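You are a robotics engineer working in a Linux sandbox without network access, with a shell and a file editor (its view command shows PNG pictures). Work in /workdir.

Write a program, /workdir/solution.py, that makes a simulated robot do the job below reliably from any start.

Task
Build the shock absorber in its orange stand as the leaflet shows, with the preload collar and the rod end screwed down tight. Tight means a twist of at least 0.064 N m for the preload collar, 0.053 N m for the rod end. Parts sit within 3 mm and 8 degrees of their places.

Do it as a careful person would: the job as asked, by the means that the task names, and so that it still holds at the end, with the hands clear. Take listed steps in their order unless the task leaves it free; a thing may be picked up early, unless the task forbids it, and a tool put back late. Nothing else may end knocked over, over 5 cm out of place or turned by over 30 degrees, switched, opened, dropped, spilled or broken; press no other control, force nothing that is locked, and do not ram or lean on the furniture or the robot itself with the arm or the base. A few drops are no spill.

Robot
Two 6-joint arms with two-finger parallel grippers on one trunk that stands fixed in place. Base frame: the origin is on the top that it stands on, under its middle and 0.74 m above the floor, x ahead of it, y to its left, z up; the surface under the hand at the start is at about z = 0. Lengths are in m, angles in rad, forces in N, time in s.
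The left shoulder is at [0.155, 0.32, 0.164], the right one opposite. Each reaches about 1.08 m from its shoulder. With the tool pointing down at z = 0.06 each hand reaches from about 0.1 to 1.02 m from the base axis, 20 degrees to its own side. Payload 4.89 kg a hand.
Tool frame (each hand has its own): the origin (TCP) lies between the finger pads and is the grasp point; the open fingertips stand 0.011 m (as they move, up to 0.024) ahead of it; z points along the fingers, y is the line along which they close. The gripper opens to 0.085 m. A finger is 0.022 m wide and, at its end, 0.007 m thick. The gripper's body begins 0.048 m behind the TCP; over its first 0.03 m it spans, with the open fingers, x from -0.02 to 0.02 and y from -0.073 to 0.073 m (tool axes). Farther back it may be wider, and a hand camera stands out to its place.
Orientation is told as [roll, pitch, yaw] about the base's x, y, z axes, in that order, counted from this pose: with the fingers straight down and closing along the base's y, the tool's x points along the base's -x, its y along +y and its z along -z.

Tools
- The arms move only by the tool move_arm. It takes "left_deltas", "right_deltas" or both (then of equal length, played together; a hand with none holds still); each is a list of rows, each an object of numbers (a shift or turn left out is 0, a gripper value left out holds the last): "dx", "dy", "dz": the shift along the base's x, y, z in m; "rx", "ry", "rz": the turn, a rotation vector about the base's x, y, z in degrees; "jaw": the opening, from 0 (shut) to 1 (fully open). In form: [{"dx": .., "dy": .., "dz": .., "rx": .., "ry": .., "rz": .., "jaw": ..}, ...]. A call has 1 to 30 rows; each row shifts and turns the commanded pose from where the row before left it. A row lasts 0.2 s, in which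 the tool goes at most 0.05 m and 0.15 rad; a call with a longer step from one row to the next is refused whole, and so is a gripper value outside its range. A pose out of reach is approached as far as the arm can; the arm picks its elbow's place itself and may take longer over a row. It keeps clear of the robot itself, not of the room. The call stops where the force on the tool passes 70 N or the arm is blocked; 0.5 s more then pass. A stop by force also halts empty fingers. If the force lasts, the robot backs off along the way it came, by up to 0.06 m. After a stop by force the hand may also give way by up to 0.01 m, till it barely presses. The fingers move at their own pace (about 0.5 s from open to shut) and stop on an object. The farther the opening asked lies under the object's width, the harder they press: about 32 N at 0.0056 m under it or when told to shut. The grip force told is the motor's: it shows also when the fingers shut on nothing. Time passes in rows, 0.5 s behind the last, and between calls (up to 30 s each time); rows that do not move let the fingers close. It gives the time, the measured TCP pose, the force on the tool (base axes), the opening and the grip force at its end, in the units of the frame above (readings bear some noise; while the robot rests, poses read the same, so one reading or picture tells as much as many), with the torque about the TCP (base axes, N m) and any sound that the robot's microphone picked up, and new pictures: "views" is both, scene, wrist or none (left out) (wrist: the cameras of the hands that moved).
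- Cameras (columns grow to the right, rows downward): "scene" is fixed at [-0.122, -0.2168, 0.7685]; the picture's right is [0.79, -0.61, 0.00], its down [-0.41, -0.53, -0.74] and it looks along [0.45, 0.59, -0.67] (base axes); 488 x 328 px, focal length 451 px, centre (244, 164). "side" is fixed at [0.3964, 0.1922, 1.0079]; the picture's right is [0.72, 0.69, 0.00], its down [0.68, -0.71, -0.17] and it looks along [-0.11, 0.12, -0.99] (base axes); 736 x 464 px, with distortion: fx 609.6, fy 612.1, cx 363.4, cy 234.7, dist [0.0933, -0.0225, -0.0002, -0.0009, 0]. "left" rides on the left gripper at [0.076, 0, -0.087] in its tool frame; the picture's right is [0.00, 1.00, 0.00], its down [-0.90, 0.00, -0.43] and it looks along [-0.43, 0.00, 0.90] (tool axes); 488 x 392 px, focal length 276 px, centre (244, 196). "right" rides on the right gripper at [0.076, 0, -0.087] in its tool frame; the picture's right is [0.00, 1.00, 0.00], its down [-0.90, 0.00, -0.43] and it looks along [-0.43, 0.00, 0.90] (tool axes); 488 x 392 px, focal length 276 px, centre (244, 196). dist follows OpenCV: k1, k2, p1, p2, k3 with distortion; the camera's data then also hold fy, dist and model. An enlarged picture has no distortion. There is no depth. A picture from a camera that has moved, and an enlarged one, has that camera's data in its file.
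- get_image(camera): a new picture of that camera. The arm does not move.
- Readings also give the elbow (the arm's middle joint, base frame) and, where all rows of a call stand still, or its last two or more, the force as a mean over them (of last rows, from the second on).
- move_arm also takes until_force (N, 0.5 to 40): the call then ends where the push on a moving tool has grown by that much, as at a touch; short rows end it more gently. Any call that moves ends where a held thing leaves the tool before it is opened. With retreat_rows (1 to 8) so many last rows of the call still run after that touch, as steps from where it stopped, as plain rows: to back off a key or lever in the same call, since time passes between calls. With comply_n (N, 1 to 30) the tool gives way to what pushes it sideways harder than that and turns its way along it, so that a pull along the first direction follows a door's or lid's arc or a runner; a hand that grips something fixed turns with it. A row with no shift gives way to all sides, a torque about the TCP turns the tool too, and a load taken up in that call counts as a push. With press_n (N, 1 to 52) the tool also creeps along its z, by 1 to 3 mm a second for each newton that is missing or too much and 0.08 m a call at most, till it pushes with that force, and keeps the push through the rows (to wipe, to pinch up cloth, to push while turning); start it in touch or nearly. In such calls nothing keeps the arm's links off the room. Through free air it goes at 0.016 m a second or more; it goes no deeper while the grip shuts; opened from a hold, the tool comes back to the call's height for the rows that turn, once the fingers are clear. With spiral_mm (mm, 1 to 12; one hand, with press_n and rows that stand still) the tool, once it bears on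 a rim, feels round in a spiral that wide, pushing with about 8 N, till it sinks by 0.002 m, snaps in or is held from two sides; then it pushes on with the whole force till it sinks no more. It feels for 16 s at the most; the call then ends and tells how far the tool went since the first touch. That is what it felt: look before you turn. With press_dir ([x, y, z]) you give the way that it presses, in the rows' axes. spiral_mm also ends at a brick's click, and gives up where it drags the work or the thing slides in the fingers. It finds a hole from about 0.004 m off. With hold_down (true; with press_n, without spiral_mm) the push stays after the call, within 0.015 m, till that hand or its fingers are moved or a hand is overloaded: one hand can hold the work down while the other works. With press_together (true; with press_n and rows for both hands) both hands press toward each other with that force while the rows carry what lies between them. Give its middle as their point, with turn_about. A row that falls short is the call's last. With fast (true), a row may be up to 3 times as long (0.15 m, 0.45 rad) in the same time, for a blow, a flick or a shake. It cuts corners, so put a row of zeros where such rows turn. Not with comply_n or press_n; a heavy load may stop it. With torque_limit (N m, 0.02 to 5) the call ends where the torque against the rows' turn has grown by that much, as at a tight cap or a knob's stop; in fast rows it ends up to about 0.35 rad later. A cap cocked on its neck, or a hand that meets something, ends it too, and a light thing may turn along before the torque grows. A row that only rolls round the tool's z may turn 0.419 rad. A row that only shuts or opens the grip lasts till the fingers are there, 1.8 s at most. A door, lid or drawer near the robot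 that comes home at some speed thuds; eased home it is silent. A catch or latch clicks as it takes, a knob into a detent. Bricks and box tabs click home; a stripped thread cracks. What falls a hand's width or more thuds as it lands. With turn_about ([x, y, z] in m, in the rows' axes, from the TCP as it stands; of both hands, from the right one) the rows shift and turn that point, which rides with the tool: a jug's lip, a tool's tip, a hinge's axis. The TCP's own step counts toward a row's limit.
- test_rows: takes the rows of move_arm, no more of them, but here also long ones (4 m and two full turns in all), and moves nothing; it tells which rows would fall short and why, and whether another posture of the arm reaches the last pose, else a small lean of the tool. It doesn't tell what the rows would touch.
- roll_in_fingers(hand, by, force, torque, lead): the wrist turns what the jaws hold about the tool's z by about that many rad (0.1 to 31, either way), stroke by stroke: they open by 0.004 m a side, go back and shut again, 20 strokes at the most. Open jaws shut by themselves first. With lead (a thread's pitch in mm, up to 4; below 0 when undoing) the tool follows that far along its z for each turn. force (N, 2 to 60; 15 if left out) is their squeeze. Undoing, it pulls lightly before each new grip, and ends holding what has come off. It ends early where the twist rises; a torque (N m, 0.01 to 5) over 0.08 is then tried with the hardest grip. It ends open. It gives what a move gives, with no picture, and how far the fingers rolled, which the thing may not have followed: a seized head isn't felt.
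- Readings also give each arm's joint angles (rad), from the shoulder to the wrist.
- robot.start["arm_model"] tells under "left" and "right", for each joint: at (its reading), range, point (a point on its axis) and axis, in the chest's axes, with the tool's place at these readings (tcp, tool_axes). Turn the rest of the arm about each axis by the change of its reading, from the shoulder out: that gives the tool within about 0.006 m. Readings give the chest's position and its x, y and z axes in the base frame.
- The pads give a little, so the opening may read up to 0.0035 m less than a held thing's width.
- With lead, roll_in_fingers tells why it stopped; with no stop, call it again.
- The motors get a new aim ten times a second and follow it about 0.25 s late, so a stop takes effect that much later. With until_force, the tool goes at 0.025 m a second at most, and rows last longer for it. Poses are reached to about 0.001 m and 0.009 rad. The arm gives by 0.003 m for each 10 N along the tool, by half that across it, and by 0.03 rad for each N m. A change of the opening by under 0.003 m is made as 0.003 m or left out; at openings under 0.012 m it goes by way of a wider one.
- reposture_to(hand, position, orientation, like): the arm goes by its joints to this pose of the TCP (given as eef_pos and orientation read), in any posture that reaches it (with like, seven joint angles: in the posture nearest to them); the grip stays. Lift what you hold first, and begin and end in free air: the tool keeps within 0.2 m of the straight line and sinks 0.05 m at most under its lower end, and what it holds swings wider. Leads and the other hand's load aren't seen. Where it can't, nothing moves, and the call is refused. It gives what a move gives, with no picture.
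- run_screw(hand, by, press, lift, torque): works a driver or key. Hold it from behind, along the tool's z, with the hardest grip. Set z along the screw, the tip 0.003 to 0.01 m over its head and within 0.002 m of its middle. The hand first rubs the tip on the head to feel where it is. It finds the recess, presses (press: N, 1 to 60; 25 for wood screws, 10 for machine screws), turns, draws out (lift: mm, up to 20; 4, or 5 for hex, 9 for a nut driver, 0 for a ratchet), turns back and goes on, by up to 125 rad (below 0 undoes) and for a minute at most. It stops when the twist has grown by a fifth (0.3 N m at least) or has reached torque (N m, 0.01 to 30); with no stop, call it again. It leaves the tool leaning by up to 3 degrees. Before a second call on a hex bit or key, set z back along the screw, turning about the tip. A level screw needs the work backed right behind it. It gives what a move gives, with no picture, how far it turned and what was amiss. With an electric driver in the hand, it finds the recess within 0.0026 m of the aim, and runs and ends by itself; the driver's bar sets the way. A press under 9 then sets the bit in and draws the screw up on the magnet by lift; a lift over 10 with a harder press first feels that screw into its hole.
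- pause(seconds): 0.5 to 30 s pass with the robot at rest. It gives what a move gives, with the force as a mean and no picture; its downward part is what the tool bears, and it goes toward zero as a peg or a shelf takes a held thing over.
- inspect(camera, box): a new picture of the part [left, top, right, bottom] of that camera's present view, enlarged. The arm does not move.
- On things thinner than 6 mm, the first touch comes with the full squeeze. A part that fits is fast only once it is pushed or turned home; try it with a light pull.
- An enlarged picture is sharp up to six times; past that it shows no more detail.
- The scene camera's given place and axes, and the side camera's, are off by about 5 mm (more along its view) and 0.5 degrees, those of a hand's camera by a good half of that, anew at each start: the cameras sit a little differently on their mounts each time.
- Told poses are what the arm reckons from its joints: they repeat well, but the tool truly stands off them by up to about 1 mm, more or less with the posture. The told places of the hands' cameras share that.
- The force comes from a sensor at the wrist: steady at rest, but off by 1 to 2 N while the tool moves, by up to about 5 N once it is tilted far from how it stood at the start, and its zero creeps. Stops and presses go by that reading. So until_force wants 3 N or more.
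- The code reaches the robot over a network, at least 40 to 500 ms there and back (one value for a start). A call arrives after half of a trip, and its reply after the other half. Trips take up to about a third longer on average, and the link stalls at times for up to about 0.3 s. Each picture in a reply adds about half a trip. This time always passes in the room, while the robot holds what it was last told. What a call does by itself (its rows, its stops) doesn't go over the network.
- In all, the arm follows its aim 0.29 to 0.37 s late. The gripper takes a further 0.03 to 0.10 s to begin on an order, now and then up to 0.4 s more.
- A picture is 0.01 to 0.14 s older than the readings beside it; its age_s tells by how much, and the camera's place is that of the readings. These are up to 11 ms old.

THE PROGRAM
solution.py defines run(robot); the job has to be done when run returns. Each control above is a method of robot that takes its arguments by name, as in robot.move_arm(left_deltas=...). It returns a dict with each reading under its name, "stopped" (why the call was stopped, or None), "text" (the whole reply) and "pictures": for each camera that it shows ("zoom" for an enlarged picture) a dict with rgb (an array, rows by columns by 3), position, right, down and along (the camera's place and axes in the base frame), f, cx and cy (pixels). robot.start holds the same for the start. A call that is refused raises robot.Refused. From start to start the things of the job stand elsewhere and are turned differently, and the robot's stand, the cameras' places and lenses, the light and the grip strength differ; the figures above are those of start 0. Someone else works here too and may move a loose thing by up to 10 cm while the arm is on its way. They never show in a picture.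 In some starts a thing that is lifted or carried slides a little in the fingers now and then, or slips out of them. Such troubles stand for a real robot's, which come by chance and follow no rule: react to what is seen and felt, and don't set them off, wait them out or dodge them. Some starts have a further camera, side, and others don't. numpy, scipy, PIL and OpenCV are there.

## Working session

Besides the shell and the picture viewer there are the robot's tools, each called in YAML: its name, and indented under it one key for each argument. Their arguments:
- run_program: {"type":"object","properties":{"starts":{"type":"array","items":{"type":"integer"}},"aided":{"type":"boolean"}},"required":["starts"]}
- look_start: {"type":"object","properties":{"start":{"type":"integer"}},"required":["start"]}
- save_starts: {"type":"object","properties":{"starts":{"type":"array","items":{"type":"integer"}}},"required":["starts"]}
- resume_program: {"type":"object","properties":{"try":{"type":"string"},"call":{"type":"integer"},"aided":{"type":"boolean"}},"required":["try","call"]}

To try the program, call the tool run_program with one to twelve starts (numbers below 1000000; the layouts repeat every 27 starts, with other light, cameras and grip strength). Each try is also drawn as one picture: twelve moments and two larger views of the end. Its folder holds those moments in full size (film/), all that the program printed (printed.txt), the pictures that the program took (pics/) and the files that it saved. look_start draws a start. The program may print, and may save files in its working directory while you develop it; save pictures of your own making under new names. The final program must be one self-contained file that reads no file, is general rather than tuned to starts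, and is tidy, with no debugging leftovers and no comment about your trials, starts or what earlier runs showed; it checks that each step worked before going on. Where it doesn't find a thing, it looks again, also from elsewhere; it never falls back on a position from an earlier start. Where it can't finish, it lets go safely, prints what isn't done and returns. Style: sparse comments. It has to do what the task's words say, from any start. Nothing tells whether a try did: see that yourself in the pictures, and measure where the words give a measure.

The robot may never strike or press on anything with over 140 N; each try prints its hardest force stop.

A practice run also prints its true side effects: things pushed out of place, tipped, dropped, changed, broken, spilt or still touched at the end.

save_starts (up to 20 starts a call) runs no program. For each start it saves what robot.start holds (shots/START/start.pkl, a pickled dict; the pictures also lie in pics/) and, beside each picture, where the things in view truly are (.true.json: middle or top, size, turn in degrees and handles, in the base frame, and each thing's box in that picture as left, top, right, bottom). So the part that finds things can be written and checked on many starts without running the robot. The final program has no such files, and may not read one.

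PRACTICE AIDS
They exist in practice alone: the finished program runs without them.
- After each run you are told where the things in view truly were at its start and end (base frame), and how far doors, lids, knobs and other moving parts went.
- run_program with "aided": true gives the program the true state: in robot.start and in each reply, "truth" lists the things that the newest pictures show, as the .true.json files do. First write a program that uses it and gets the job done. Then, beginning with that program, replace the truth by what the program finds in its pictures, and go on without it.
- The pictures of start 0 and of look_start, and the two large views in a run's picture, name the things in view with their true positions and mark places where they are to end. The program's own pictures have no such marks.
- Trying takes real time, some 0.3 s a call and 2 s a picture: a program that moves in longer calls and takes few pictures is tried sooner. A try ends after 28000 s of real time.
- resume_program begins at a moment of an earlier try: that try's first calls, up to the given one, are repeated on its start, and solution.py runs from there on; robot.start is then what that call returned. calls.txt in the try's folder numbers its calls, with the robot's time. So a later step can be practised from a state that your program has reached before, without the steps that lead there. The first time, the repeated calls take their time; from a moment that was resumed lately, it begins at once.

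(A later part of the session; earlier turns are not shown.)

```bash
cd /workdir && sed -n 420,1000p dev/job.py
```

```text
    def fetch(self, shape):
        """Picks the part up for the stack, or else moves or turns it to make that possible; True if it is held."""
        part, flat = self.find(shape)
        for low in (True, False):
            for grasp in chain(self.useful_grasps(part, low) if flat else (), self.shifting_grasps(part, low)):
                p, R = grasp_pose(part, grasp.heading, grasp.tilt, grasp.offset)
                jaw = self.opening(grasp.arm, shape)
                if self.untried(part, grasp) and self.go(grasp.arm, [(p + HOVER * UP, R)], jaw, dip=HOVER):
                    log('grasp', grasp.arm.side, low, np.degrees(grasp[1:3]), grasp.offset, grasp.end and np.degrees(grasp.end))
                    self.pick(part, grasp)
                    if grasp.end is not None:
                        self.set_down(grasp.arm, grasp.end)
                    return grasp.end is None
        self.tried = []
        raise Trouble('the fingers cannot get round it')

    # on the stack

    def measure_held(self):
        """Sees where the part now sits in the fingers."""
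        arm, shape = self.worker, self.worker.held.shape
        if not arm.grips(shape.width):
            raise Trouble('the fingers no longer hold it square')
        part = arm.held.on_tool(arm.p, arm.R)
        edges = Edges(arm.look(part.middle, 0.045), shape.colour)
        shifts, spins = np.split(np.kron(np.eye(2), edges.picture.axes.T), 2)
        if shape is ROD_END:
            seen = match(edges, [part], 0.009, np.array([shifts[0], FREE[2]]))
            seen = part.moved((seen.p - part.p) * UP) if seen.match > WEAK_MATCH else part
        else:
            seen = match(edges, [part], 0.008, np.vstack([shifts, spins[:2 * (shape is BUMP_STOP)]]))
        log('held', seen, edges.picture, part)
        if seen.match > WEAK_MATCH:
            arm.held = seen.in_tool(arm.p, arm.R)

    def upright_pose(self, point, heading):
        """The tool pose that holds the part upright with its foot at a point."""
        held = self.worker.held
        R = tool_axes(heading, np.arctan2(held.axis[0], -held.axis[2]))
        R = turn(np.cross(R @ held.axis, UP)) @ R
        return point - R @ held.p, R

    def foot_height(self):
        return self.worker.held.on_tool(self.worker.p, self.worker.R).p[2]

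    def lower_on(self, nudge, heading, lowest):
        """Lowers the held part over the rod; True if it touched before its foot got that low."""
        arm = self.worker
        arm.settle(*self.upright_pose(self.rod + nudge + 0.006 * UP, heading))
        self.own_weight = arm.weigh()
        touched = arm.lower(self.rod[2] + 0.006 - lowest)
        log('lowered', touched, nudge, self.foot_height(), arm.held.shape.seat, self.own_weight)
        return touched

    def lift_off(self):
        """Lifts the held part back off the rod, unless it has caught hold and takes the body along."""
        arm = self.worker
        arm.line(arm.p + 0.003 * UP)
        extra = arm.weigh() - self.own_weight
        log('lift', extra)
        if extra > 0.4:
            arm.lower(0.005)
            return False
        arm.rise_to(arm.aim_p[2] + self.rod[2] + 0.006 - self.foot_height(), 0.006)
        return True

    def slip_on(self):
        """Lowers a ring over the rod until it rests on the stack, or is far enough on to slide home."""
        arm, shape, heading = self.worker, self.worker.held.shape, self.heading
        home = self.rod[2] - 0.006 if shape in (BUMP_STOP, SEAT) else shape.seat + 0.007
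        self.travel(arm, self.upright_pose(self.rod + 0.03 * UP, heading))
        for nudge in [0 * UP] * 2 + [0.0009 * level(heading + a) for a in rad([0, 180, 90, 270])]:
            arm.line(*self.upright_pose(self.rod + 0.012 * UP, heading), still=2)
            self.measure_held()
            touched = self.lower_on(nudge, heading, shape.seat - 0.01)
            if touched and self.foot_height() < home or not self.lift_off():
                self.release(arm)
                arm.rise_to(0.165)
                return
        raise Trouble('it would not go over the rod')

    def rod_end_heading(self):
        """A heading for setting the rod end down, such that its eye comes parallel as it comes tight."""
        arm = self.worker
        space = self.space(arm, [], load=arm.held)
        for turns, half in product(sorted(np.arange(0.25, 0.6, 0.02), key=lambda t: abs(t - 0.42)), (0, np.pi)):
            heading = self.eye_heading + 2 * np.pi * turns + half
            p, R = self.upright_pose(self.rod + 0.03 * UP, heading)
            poses = [(p, R), (p - 0.035 * UP, R), (p - 0.03 * UP - 0.05 * R[:, 2], R)]
            if space.room_along(poses) > 0 and self.go(arm, [(p, R)], dip=0.035):
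                log('rod end heading', turns, np.degrees(heading))
                return heading
        raise Trouble('there is no room to set it on the rod')

    def start_rod_end(self):
        """Feels for the rod's tip with the rod end's rim, then tries place after place until it sinks onto the thread."""
        arm, self.bore = self.worker, self.rod_end_heading()
        along, aside = level(self.bore), level(self.bore + np.pi / 2)
        grid = [(2 * i + j % 2, 1.6 * j) for i in range(-4, 4) for j in (0, 1, -1)]
        grid.sort(key=lambda at: np.hypot(at[0] / 2.5, at[1] / 0.9))
        arm.line(*self.upright_pose(self.rod + 0.008 * UP, self.bore), still=2)
        self.measure_held()
        rim = None
        for x, y in [(0, 4)] + grid[:17]:
            touched = self.lower_on((x * along + y * aside) / 1000, self.bore, ROD_END.seat - 0.004)
            self.measure_held()
            if rim is None and touched:
                rim = np.clip(self.foot_height(), self.rod[2] - 0.0015, self.rod[2] + 0.0015)
            log('foot', self.foot_height(), rim)
            if touched and self.foot_height() < rim - 0.0018 or not self.lift_off():
                self.release(arm)
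                arm.line(arm.aim_p - 0.05 * arm.aim_R[:, 2])
                return
        raise Trouble('it would not go over the rod')

    def on_stack(self, shape):
        """The part's pose on the rod as seen from aside, or None if it is not there."""
        arm, table, top = self.worker, self.table, self.table.stack_top
        table.stack_top = max(top, shape.seat + shape.height + 0.001)
        at = np.r_[self.rod[:2], max(shape.seat, 0.08) + shape.height / 2]
        poses = view_poses(arm.side, at, 0.22, [55], HEADINGS[::3])
        poses = [(p, R) for p, R in poses if shape is not ROD_END or abs((p + R @ CAMERA_AT - at) @ level(self.bore)) > 0.1]
        if not self.go(arm, poses, MAX_JAW):
            raise Trouble('the stack cannot be seen')
        edges = Edges(arm.look(at, 0.06 if shape is ROD_END else 0.11), shape.colour)
        freedom = np.array([np.r_[unit(np.cross(edges.picture.axes[:, 2], UP)), 0, 0, 0], FREE[2], FREE[5]])
        yaws = self.bore + rad(np.arange(0, 180, 15)) if shape is ROD_END else [0]
        guesses = [Pose(shape, np.r_[self.rod[:2], z], turn(yaw * UP))
                   for z in np.arange(shape.seat - 0.002, 0.135, 0.008) for yaw in yaws]
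        seen = match(edges, guesses, 0.006, freedom)
        log('stack', seen, edges.picture, seen.p[2] - shape.seat)
        if seen.match < WEAK_MATCH and shape is not ROD_END:
            askew = [pose.moved(0 * UP, 0.35 * level(a)) for pose in guesses for a in HEADINGS[::4]]
            seen = match(edges, askew, 0.008, np.vstack([freedom, FREE[3:5]]))
            seen.match -= 0.05
            log('askew', seen, edges.picture)
        if seen.match < WEAK_MATCH:
            table.stack_top = top
            return None
        return seen

    def take_off(self, part):
        """Takes a part that hangs too high or askew off the rod, and back to the table."""
        arm, shape = self.worker, part.shape
        part = Pose(shape, np.r_[self.rod[:2], part.middle[2] - shape.height / 2])
        self.travel(arm, self.over_rod(self.heading, 0.17), shape.width + 0.018)
        self.take(arm, part, *grasp_pose(part, self.heading, TILT), loosely=True)
        self.recover()

    def tighten_collar(self):
        """Screws the collar down in swings of the tilted hand, until the twist stops two of them right at their start."""
        arm = self.worker

        def pose(heading):
            return self.over_rod(heading, COLLAR.seat + 0.001 - 0.001 * min(self.turns, 4))

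        def swing(start, stop):
            return [pose(h) for h in np.linspace(start, stop, int(abs(stop - start) / 0.13) + 2)[1:]]

        self.plan_swing()
        for half in self.swing * np.array([0.5, 0.4, 0.3, 0.2]):
            first, last = self.heading + half, self.heading - half
            if self.go(arm, [self.over_rod(first)], 0.04) and arm.can_follow([pose(first)] + swing(first, last)):
                break
        else:
            raise Trouble('there is no room to turn it')
        if arm.line(*pose(first), step=0.01, until_force=8):
            raise Trouble('the fingers came down on something')
        stops = 0
        while self.turns < 6:
            arm.grip(COLLAR.width - 0.008)
            if not arm.grips(COLLAR.width):
                raise Trouble('the fingers did not close on it')
            stopped = arm.play(swing(first, last), torque_limit=0.22)
            turned = wrap(first - bearing(arm.R[:, 0]) - half) + half
            self.turns += turned / 2 / np.pi
            log('collar', round(self.turns, 2), stopped, np.degrees(turned).round(), arm.squeeze)
            arm.grip(0.04)
            stops = stops + 1 if stopped and turned < rad(35) else 0
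            if stops >= (2 if self.turns > 3.7 else 5):
                arm.rise_to(0.165)
                return
            arm.play(swing(first - turned, first))
        self.turns = 4.0
        raise Trouble('it did not come tight')

    def tighten_rod_end(self):
        """Turns the rod end by the flats of its eye, stopping only where the eye is parallel to the lower one."""
        arm = self.worker

        def pose(heading, lift=0.0):
            return fingers_at(np.r_[self.rod[:2], 0.15 + lift - 0.0007 * min(self.turns, 6.5)], heading, 0, 0.007)

        def swing(start, stop, step):
            arm.play([pose(h) for h in np.linspace(start, stop, int(abs(stop - start) / step) + 2)[1:]])

        space = self.space(arm, [], 0.022)
        ends = self.eye_heading + rad([90, -90]) - rad(2)  # the body turns by that much in its stand
        end = max(ends, key=lambda e: space.room_along([pose(e + a) for a in np.linspace(0, np.pi, 13)]))
        start = end + (self.bore + np.pi / 2 - end) % np.pi
        self.travel(arm, pose(start, 0.04), 0.022)
        arm.settle(*pose(start, 0.014))
        if arm.lower(0.014):
            raise Trouble('the fingers came down on it')
        while self.turns < 7.2:
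            arm.grip(0)
            if not 0.004 < arm.width < 0.009:
                raise Trouble('the fingers did not close on its eye')
            self.turns += (start - end) / 2 / np.pi
            swing(start, end, 0.3 if self.turns < 5.9 else 0.12)
            twist = arm.moment[2]
            arm.grip(0.022)
            twist, self.bore = twist - arm.moment[2], self.eye_heading
            log('rod end', round(self.turns, 2), round(twist, 3))
            if twist > 0.08 and self.turns > 5:
                arm.line(*pose(end, 0.05))
                return
            start = end + np.pi
            swing(end, start, 0.4)
        self.turns = 6.0
        raise Trouble('it did not come tight')

    # the steps

    def recover(self):
        """Gets the hand clear; what it still holds goes back on the table."""
        arm = self.active
        if arm.held and not arm.grips(arm.width):
            arm.held = None
        if not arm.held:
            arm.grip(min(max(arm.jaw, arm.width + 0.012), MAX_JAW))
        arm.rise_to(0.2 if apart(arm.p, self.rod) < 0.05 else 0.1, 0.01)
        if arm.held:
            part = arm.held.on_tool(arm.p, arm.R)
            tilt = np.arctan2(arm.R[2, 0], -arm.R[2, 2])
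            self.set_down(arm, rad(53) if part.shape is ROD_END and not lies(part) else tilt)

    def prepare(self):
        self.table.stand = self.find_stand()
        self.worker = self.arms['left' if self.table.stand.p[1] < 0 else 'right']
        self.rod = np.r_[self.table.stand.p[:2], ROD_TIP.seat]
        self.map_table()
        self.plan_swing()
        self.calibrate()
        self.eye_heading = self.bore = bearing(self.table.stand.R[:, 0])
        return True

    def advance(self, shape):
        """Takes the next step with a part; True once it sits on the stack and, if it has a thread, is tight."""
        threaded = shape in (COLLAR, ROD_END)
        part = self.on_stack(shape) if self.carried else None
        if part is None:
            self.carried = False
            if self.fetch(shape):
                self.carried, self.turns = True, 0.0
                self.start_rod_end() if shape is ROD_END else self.slip_on()
            return False
        if shape is not ROD_END and (part.p[2] > shape.seat + (0.005 if threaded else 0.0028) or part.axis[2] < 0.98):
            self.take_off(part)
            return False
        if threaded:
            self.tighten_collar() if shape is COLLAR else self.tighten_rod_end()
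            part = self.on_stack(shape)
            if part is None or part.p[2] > shape.seat - 0.0015:
                raise Trouble('it has not gone down its thread')
        del self.table.spots[shape]
        self.carried = False
        return True

    def persist(self, name, step, tries):
        """Repeats a step until it is done, getting the hand clear after each mishap."""
        upset, losses = False, 0
        for _ in range(tries):
            try:
                if upset:
                    self.recover()
                upset = False
                if step():
                    return
            except Trouble as trouble:
                print(f'{name}: {trouble}')
                log('TROUBLE', trouble)
                upset, losses = True, losses + isinstance(trouble, Lost)
                self.carried |= isinstance(trouble, Lost)
                if losses > 1:
                    break
        raise Trouble(f'gave up on the {name}')

    def build(self):
        self.persist('stand', self.prepare, 3)
        for shape in PARTS:
            self.persist(shape.name, lambda: self.advance(shape), 24)

    def stand_back(self):
        arm = self.active
        try:
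            self.recover()
        except Trouble:
            if arm.held:
                arm.lower(arm.p[2])
                self.release(arm)
                arm.rise_to(0.2)
        self.park(arm)


def run(robot):
    builder = Builder(robot)
    try:
        builder.build()
        print('The shock absorber is built.')
    except Trouble as trouble:
        print(f'Not done, {trouble}. Still to fit: {", ".join(shape.name for shape in builder.table.spots)}.')
    try:
        builder.stand_back()
    except Trouble as trouble:
        print(f'The arm stays where it is: {trouble}')
```

```bash
cd /workdir && cat dev/pic.py dev/chart.py dev/shape.py
```

```text
# ---------------------------------------------------------------- pictures

class Picture:
    """A hand camera's picture; lens is the camera's shift and turn from its told place, in the tool's axes."""

    def __init__(self, shot, tool, lens):
        self.shot, self.tool, self.rgb = shot, tool, np.ascontiguousarray(shot['rgb'])
        self.f, self.centre = shot['f'], np.array([shot['cx'], shot['cy']]) - 0.5
        self.correct(lens)

    def correct(self, lens):
        told = np.column_stack([self.shot[k] for k in ('right', 'down', 'along')])
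        self.eye, self.axes = self.shot['position'] + self.tool @ lens[:3], turn(self.tool @ lens[3:]) @ told

    def project(self, P):
        d = (P - self.eye) @ self.axes
        return self.centre + self.f * d[..., :2] / np.maximum(d[..., 2:], 0.01)

    def scale(self, P):
        """Pixels to the metre at P."""
        return self.f / np.maximum((P - self.eye) @ self.axes[:, 2], 0.01)

    def ray(self, pixel):
        return unit(self.axes @ np.r_[pixel - self.centre, self.f])


def likeness(rgb, colour):
    """How strongly each pixel shows a colour, from 0 to about 1."""
    r, g, b = np.moveaxis(rgb.astype(np.float32), -1, 0)
    high, low = np.maximum(np.maximum(r, g), b), np.minimum(np.minimum(r, g), b)
    if colour == 'white':
        return np.clip(2 * low - high, 0, None) / 255
    if colour == 'black':
        return np.clip(1 - (r + high) / 255, 0, None)
    excess = {'red': r - g - 2 * np.maximum(g - b, 0), 'orange': 4 * np.minimum(0.66 * r - g, g - b),
              'yellow': g - b - 1.5 * np.abs(r - g), 'green': 1.5 * (g - np.maximum(r, b)),
              'blue': 1.5 * (b - np.maximum(r, g)) - 0.2 * b}[colour]
    return np.clip(excess / (high + 25), 0, 1)


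def in_sight(eye, P, solids):
    rays = eye + (P - eye)[:, None] * np.linspace(0, 1, 60)[:, None]
    return np.minimum.reduce([s(rays) for s in solids]).min(1) > 0


class Chart:
    """A whole picture laid flat on the table."""
    CELL = 0.0015

    def __init__(self, picture, jaw, middle, hiding):
        self.picture, self.hiding = picture, hiding
        self.corner = np.array([middle[0] - 0.36, middle[1] - 0.54, 0.006])
        self.P = self.place(np.moveaxis(np.mgrid[:480, :720], 0, -1))
        free = np.pad(np.ones(np.array(picture.rgb.shape[:2]) - 4, np.uint8), 2)
        for ball in hand_balls(jaw)[:-8]:
            at = picture.eye + picture.tool @ (ball[:3] - CAMERA_AT)
            cv2.circle(free, picture.project(at).astype(int), int(1.2 * ball[3] * picture.scale(at)), 0, -1)
        pixels = picture.project(self.P).astype(np.float32)
        self.rgb = cv2.remap(picture.rgb, pixels, None, cv2.INTER_LINEAR, borderMode=cv2.BORDER_REPLICATE)
        steep = unit(picture.eye - self.P)[..., 2] > 0.6
        self.seen = (cv2.remap(free, pixels, None, cv2.INTER_NEAREST) > 0) & steep
        self.ground = cv2.medianBlur(self.rgb, 45).astype(np.float32) + 8

    def place(self, cells):
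        return self.corner + self.CELL * cells @ np.eye(2, 3)

    def shows(self, P):
        cells = ((P - self.corner)[:, :2].T / self.CELL).round()
        seen = ndimage.map_coordinates(cv2.erode(self.seen.astype(np.uint8), np.ones((11, 11))), cells, order=0) > 0
        return seen & in_sight(self.picture.eye, P, self.hiding)

    def strength(self, colour):
        ratio = np.log((self.rgb + 8.0) / self.ground).astype(np.float32)
        if colour == 'white':
            return np.clip(ratio.min(-1), 0, 1) * np.clip(1 - 4 * np.ptp(self.rgb, axis=-1) / (self.rgb.max(-1) + 8.0), 0, 1)
        if colour == 'black':
            return np.clip(-ratio[..., 0], 0, 1) * (np.ptp(self.rgb, axis=-1) < 0.45 * self.rgb.max(-1) + 8)
        return likeness(self.rgb, colour)

    def spots(self, colour, radius):
        """Patches of a colour that are about so large, as (strength, place), strongest first."""
        strength = self.strength(colour) * self.seen
        inner = cv2.GaussianBlur(strength, (0, 0), 0.7 * radius / self.CELL)
        peak = inner - cv2.GaussianBlur(strength, (0, 0), 1.8 * radius / self.CELL)
        cells = np.argwhere((peak == cv2.dilate(peak, np.ones((15, 15)))) & (peak > 0.015))
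        P, values = self.place(cells), peak[tuple(cells.T)]
        shown = self.shows(P)
        return sorted(zip(values[shown], P[shown]), key=lambda spot: -spot[0])

    def patches(self, colour):
        """The outlines of all that has a strong colour, as (middle, yaw, length, width)."""
        mask = ((likeness(self.rgb, colour) > 0.25) & self.seen).astype(np.uint8)
        mask = cv2.morphologyEx(mask, cv2.MORPH_CLOSE, np.ones((5, 5)))
        found = []
        for contour in cv2.findContours(mask.T.copy(), cv2.RETR_EXTERNAL, cv2.CHAIN_APPROX_SIMPLE)[0]:
            middle, size, yaw = cv2.minAreaRect(contour)
            if min(size) > 4:
                found.append((self.place(np.array(middle)), rad(yaw), *(self.CELL * np.array(size))))
        return found

    def paper_edge(self):
        """Points where, going ahead, the table gives way to something light and broad."""
        light = cv2.GaussianBlur(self.rgb.min(-1).astype(np.float32) + 8, (0, 0), 1)
        before = ndimage.maximum_filter1d(light, 15, axis=0, origin=7)
        after = np.minimum(ndimage.maximum_filter1d(light, 5, axis=0, origin=-2), self.ground.min(-1)[np.r_[12:480, [479] * 12]])
        step = np.log(after[4:] / before[:-4]) * cv2.erode(self.seen.astype(np.uint8), np.ones((9, 3)))[2:-2]
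        P = self.P[2:-2][(step > 0.2) & (step == ndimage.maximum_filter1d(step, 15, axis=0))][::2]
        return P[in_sight(self.picture.eye, P, self.hiding)] * [1, 1, 0]


def leaflet_foot(P):
    """The ends of the longest straight run among the points, drawn out to a leaflet's width."""
    best = P[:0]
    for yaw in rad(np.arange(-35, 35, 0.5)) if len(P) else ():
        ahead = P @ level(yaw)
        order = np.sort(ahead)
        first = order[np.argmax(np.searchsorted(order, order + 0.01) - np.arange(len(order)))]
        on = P[(ahead >= first) & (ahead <= first + 0.01)]
        if len(on) > len(best):
            best, along = on, level(yaw + np.pi / 2)
    if len(best) < 30:
        return None
    order = np.sort((best - best.mean(0)) @ along)
    last = np.searchsorted(order, order + 0.43)
    first = np.argmax(last - np.arange(len(order)))
    low, high = order[first], order[last[first] - 1]
    spare = max(0.42 - (high - low), 0.005)
    return best.mean(0) + (low - spare) * along, best.mean(0) + (high + spare) * along


# ---------------------------------------------------------------- shapes

def rings(*profile):
    """Points of the circles (radius, height) round the z axis; in mm, returned in m."""
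    a = np.linspace(0, 2 * np.pi, 48, endpoint=False)
    return np.vstack([np.column_stack([r * np.cos(a), r * np.sin(a), z + 0 * a]) for r, z in profile]) / 1000


def across(points):
    """Rings laid on their side to make the rod end's eye, with its bore along y."""
    return points[:, [0, 2, 1]] + 0.0213 * UP


class Shape:
    """Convex pieces that give the silhouette, the two rims of a bore, and other rims seen from above or below.

    seat is the height of its foot on the stack, hold the place on its axis for the fingers, jaw the opening to ask for.
    """

    def __init__(self, name, colour, pieces, bore=(), above=(), below=(), seat=0.0, hold=0.009, jaw=0.0,
                 either_way=False):
        self.name, self.colour, self.pieces, self.bore = name, colour, pieces, bore
        self.rims = [(rings(c), UP) for c in above] + [(rings(c), -UP) for c in below]
        self.seat, self.hold, self.jaw, self.either_way = seat, hold, jaw, either_way
        self.points = np.vstack(pieces)
        self.height, self.width = self.points[:, 2].max(), 2 * pieces[0][:, 0].max()


def bore(radius, low, high):
    return [rings((radius, low)), rings((radius, high))]


def spring(name, colour, length, **rest):
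    return Shape(name, colour, [rings((12.3, 0), (13.3, 1), (13.3, length - 1), (12.3, length))],
                 bore(11.3, 1, length - 1), either_way=True, **rest)


COLLAR = Shape('preload collar', 'red', [rings((14.8, 0), (14.8, 8.5)), rings((11.4, 8.5), (11.4, 12.5))],
               bore(10.3, 0, 12.5), [(14.6, 8.5)], [(14.6, 0)], seat=0.0442)
SHORT_SPRING = spring('short spring', 'yellow', 18, seat=0.049, hold=0.011)
COUPLER = Shape('spring coupler', 'white', [rings((14.2, 3.6), (14.2, 9.4)), rings((11, 0), (11, 13))],
                bore(10.5, 0, 13), [(14.2, 9.4)], [(14.2, 3.6)], seat=0.0635, either_way=True)
BUMP_STOP = Shape('bump stop', 'green', [rings((6.5, 0), (6.5, 8.5), (5, 13))],
                  bore(2.2, 0, 12.7), [(5, 13)], [(6.5, 0)], seat=0.092, hold=0.008, jaw=0.012)
LONG_SPRING = spring('long spring', 'blue', 46, seat=0.073, hold=0.026)
SEAT = Shape('spring seat', 'black', [rings((14.2, 3), (14.2, 8.2), (3, 12)), rings((11.3, 0), (11.3, 3))],
             bore(2.2, 0, 12), [(14.2, 8.2)], [(11.3, 0), (14.2, 3)], seat=0.1155)
ROD_END = Shape('rod end', 'black',
                [rings((5, 0), (5, 10.4)), rings((4.4, 10.4), (4.4, 18)), across(rings((6, -3.3), (6, 3.3)))],
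                [across(rim) for rim in bore(3, -3.4, 3.4)], seat=0.1318, hold=0.0085)
PARTS = [COLLAR, SHORT_SPRING, COUPLER, BUMP_STOP, LONG_SPRING, SEAT, ROD_END]
PLATE_TOP = 0.006
STAND = Shape('stand', 'orange', [np.vstack([rings((5, 0), (5, 6)) + [x, y, 0] for x in (-0.025, 0.025)
                                             for y in (-0.037, 0.037)])])
CAP = Shape('cap', 'red', [rings((7.5, 0), (7.5, 6.7))], above=[(7.5, 6.7)], seat=0.085)
ROD_TIP = Shape('rod', 'white', [rings((2, -1.5), (2, -0.5))], seat=0.135)


class Loop:
    """The convex outline of some points in a picture, as evenly spread points with their normals."""

    def __init__(self, picture, P):
        hull = cv2.convexHull(picture.project(P).astype(np.float32), returnPoints=False)[:, 0]
        P = P[np.r_[hull, hull[0]]]
        corners = picture.project(P)
        sides = np.diff(corners, axis=0)
        self.sides = unit(sides[:, ::-1] * [1, -1] + 1e-9)
        self.offsets = (self.sides * corners[:-1]).sum(1)
        way = np.r_[0, np.cumsum(np.linalg.norm(sides, axis=1))]
        at = np.linspace(0, way[-1], int(way[-1] / picture.scale(P[0]) / 0.0012) + 12, endpoint=False)
        self.points = np.column_stack([np.interp(at, way, c) for c in P.T])
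        self.pixels, self.normals = picture.project(self.points), self.sides[np.searchsorted(way, at, 'right') - 1]
        self.shown = np.ones(len(at), bool)

    def covers(self, other):
        return (other.pixels @ self.sides.T - self.offsets).max(1) < 0


class Pose:
    """Where a shape's origin is and how it is turned."""

    def __init__(self, shape, p, R=np.eye(3), match=0.0):
        self.shape, self.p, self.R, self.match = shape, np.array(p, float), R, match
        self.axis = R[:, 2]
        self.middle = self.p + self.axis * shape.height / 2

    def place(self, points):
        return self.p + points @ self.R.T

    def moved(self, shift, spin=np.zeros(3)):
        """Shifted, and turned about its middle."""
        return Pose(self.shape, self.middle + shift + turn(spin) @ (self.p - self.middle), turn(spin) @ self.R, self.match)

    def on_tool(self, p, R):
        """This pose, given in the tool's frame, with the tool at p, R."""
        return Pose(self.shape, p + R @ self.p, R @ self.R, self.match)

    def in_tool(self, p, R):
        return self.on_tool(-R.T @ p, R.T)

    def foot(self):
        return self.place(self.shape.points)[:, 2].min()

    def lean(self, heading):
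        """The angle from upright to the axis, toward the heading."""
        return np.arctan2(self.axis @ level(heading), self.axis[2])

    def outline(self, picture):
        """Points along the edges that the picture would show, with their normals in the picture."""
        shape, to_eye = self.shape, unit(picture.eye - self.middle) @ self.R
        loops = [Loop(picture, self.place(piece)) for piece in shape.pieces]
        for loop, other in permutations(loops, 2):
            loop.shown &= ~other.covers(loop)
        loops += [Loop(picture, self.place(rim)) for rim, facing in shape.rims if facing @ to_eye > 0.3]
        facing = unit(shape.bore[1][0] - shape.bore[0][0]) @ to_eye if shape.bore else 0
        if abs(facing) > 0.3:
            far, near = (Loop(picture, self.place(rim)) for rim in shape.bore[::1 if facing > 0 else -1])
            far.shown = near.covers(far) & (shape is not ROD_END)
            loops += [near, far]
        return np.vstack([p.points[p.shown] for p in loops]), np.vstack([p.normals[p.shown] for p in loops])


def sample(image, pixels):
    return cv2.remap(image, pixels.astype(np.float32), None, cv2.INTER_LINEAR)


class Edges:
    """The sharp edges of a picture that border on one colour."""

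    def __init__(self, picture, colour):
        self.picture = picture
        light = np.log(picture.rgb.astype(np.float32) + 12)
        sharp = cv2.GaussianBlur(light, (0, 0), 1.3) - 0.8 * cv2.GaussianBlur(light, (0, 0), 4)
        self.dy, self.dx = np.gradient(sharp, axis=(0, 1))
        self.grain = 3 * np.median(np.linalg.norm(self.dx, axis=-1)) + 0.004
        own = np.clip(likeness(cv2.GaussianBlur(picture.rgb, (0, 0), 1), colour) / 0.3, 0.1, 1)
        self.own = cv2.GaussianBlur(cv2.dilate(own, np.ones((9, 9))), (0, 0), 1.5)

    def strength(self, dx, dy, nx, ny):
        along, aside = (np.linalg.norm(v, axis=-1) for v in (dx * nx + dy * ny, dy * nx - dx * ny))
        return np.maximum(along - aside, 0) / self.grain

    def search(self, poses, reach):
        """The best of the poses, each slid across the line of sight to where it matches best."""
        picture, found = self.picture, []
        pad = int(reach * picture.scale(poses[0].middle) / 2) + 1
        maps = []
        for a in np.arange(12) * np.pi / 12:
            s = self.strength(self.dx, self.dy, np.float32(np.cos(a)), np.float32(np.sin(a)))
            s = cv2.GaussianBlur(cv2.dilate(s * s / (s * s + 1) * self.own, np.ones((3, 3))), (0, 0), 1.5)
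            maps.append(np.pad(s[::2, ::2], 2 * pad))
        for pose in poses:
            P, N = pose.outline(picture)
            ways = np.round(np.arctan2(N[:, 1], N[:, 0]) / np.pi * 12).astype(int) % 12
            total = np.zeros((2 * pad + 1,) * 2, np.float32)
            for (u, v), way in zip(np.round(picture.project(P) / 2).astype(int) + pad, ways):
                window = maps[way][max(v, 0):v + 2 * pad + 1, max(u, 0):u + 2 * pad + 1]
                if window.shape == total.shape:
                    total += window
            shift = 2 * (np.array(np.unravel_index(total.argmax(), total.shape))[::-1] - pad)
            found.append((total.max() / len(P), pose, shift))
        return [(pose, shift) for _, pose, shift in sorted(found, key=lambda f: -f[0])[:4]]

    def profiles(self, pose, width):
        """The outline's points and normals, steps outward from them (m), and the edges met at each step."""
        P, N = pose.outline(self.picture)
        scale = self.picture.scale(P)
        steps = np.linspace(-1, 1, 33) * max(width, 1.5 / scale.mean())
        pixels = self.picture.project(P)[:, None] + N[:, None] * (steps * scale[:, None])[..., None]
        s = self.strength(sample(self.dx, pixels), sample(self.dy, pixels), N[:, :1, None], N[:, 1:, None])
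        return P, N, steps, s, sample(self.own, pixels)

    def offsets(self, pose, width):
        """For each outline point, how far outward the strongest edge near it lies, and its weight."""
        P, N, steps, s, own = self.profiles(pose, width)
        best = np.arange(len(P)), (s * own * (1 - 0.6 * (steps / steps[-1]) ** 2)).argmax(1)
        return P, N, steps[best[1]], s[best] ** 2 / (s[best] ** 2 + 1) * own[best]

    def support(self, pose):
        """The share of the outline that lies right on an edge."""
        _, _, steps, s, own = self.profiles(pose, 0.001)
        ridge = s == ndimage.maximum_filter1d(s, 7, axis=1)
        firm = s * s / (s * s + 1 + 0.05 * s.max(1, keepdims=True) ** 2)
        return (ridge * firm * own * np.exp(-(steps / 0.0004) ** 2)).max(1).mean()


FREE = np.eye(6)
ON_TABLE, TIPPING = FREE[[0, 1, 5]], FREE[[0, 1, 3, 4, 5]]


def refine(pose, edges, freedom):
    """Fits the pose to the edges; the rows of freedom are the shifts and turns allowed."""
    picture = edges.picture
    for width in (0.0012, 0.0012, 0.0008, 0.0006, 0.0004):
        P, N, gaps, weights = edges.offsets(pose, width)
        outward = unit(np.cross(np.cross(picture.eye - P, N @ picture.axes[:, :2].T), picture.eye - P))
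        rows = np.hstack([outward, np.cross(P - pose.middle, outward) / 0.02]) @ freedom.T
        step = np.zeros(len(freedom))
        for _ in range(4):
            w = weights / (1 + ((gaps - rows @ step) / (0.3 * width)) ** 2)
            step = np.linalg.solve((rows.T * w) @ rows + 0.03 * np.eye(len(step)), rows.T @ (w * gaps))
        pose = pose.moved((step @ freedom)[:3], (step @ freedom)[3:] / 0.02)
    pose.match = edges.support(pose)
    return pose


def match(edges, poses, reach, freedom=ON_TABLE):
    """The best fit to the picture, starting from any of the poses within reach of their places."""
    picture, fits = edges.picture, []
    for pose, shift in edges.search(poses, reach):
        ray = picture.ray(picture.project(pose.middle) + shift)
        ways = np.column_stack([freedom[0, :3], freedom[1, :3], -ray])
        slide = ways[:, :2] @ np.linalg.solve(ways, picture.eye - pose.middle)[:2]
        fits.append(refine(pose.moved(slide), edges, freedom))
    return max(fits, key=lambda pose: pose.match)


def resting(shape, at, axis):
    """The shape on the table with its axis that way and its middle over a place."""
    side = unit(np.cross(UP, axis)) if abs(axis[2]) < 0.999 else level(0)
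    R = np.column_stack([side, np.cross(axis, side), axis])
    p = at - axis * shape.height / 2
    return Pose(shape, [p[0], p[1], -(shape.points @ R[2]).min()], R)


def identify(edges, shape, at, plate):
    """The part as it rests near a place, and whether that is flat on the table rather than on the stand's plate."""
    slope = -0.085 if shape is ROD_END else 0.0
    headings = rad(np.arange(0, 180 if shape.either_way else 360, 10))
    kinds = [[resting(shape, at, unit(level(a) + slope * UP)) for a in headings]]
    if shape is not ROD_END:
        kinds += [[resting(shape, at, axis)] for axis in (UP, -UP)[:2 - shape.either_way]]
    fits = [(match(edges, poses, 0.02), True) for poses in kinds]
    if plate(at) < max(shape.width, shape.height) / 2 + 0.008:
        outward = min((level(a) for a in rad([0, 90, 180, 270])), key=lambda way: -plate(at + 0.02 * way))
        for poses in kinds:
            fits.append((match(edges, [pose.moved(PLATE_TOP * UP) for pose in poses], 0.02), False))
            propped = [pose.moved(0.0035 * UP, a * np.cross(UP, outward)) for pose in poses for a in rad([12, 22])]
            fits.append((match(edges, propped, 0.02, TIPPING), False))

    def merit(fit):
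        pose, flat = fit
        points = pose.place(shape.points)
        sunk = plate(points[points[:, 2] < 0.004]).min(initial=1) < -0.002
        afloat = pose.foot() > 0.005 and plate(pose.middle * [1, 1, 0]) > 0
        return pose.match + 0.04 * (pose.axis[2] > 0.9) + 0.07 * flat - 0.15 * (sunk or afloat)

    log('identify', shape.name, np.round([f[0].match for f in fits], 2), np.round([merit(f) for f in fits], 2))
    return max(fits, key=merit)
```

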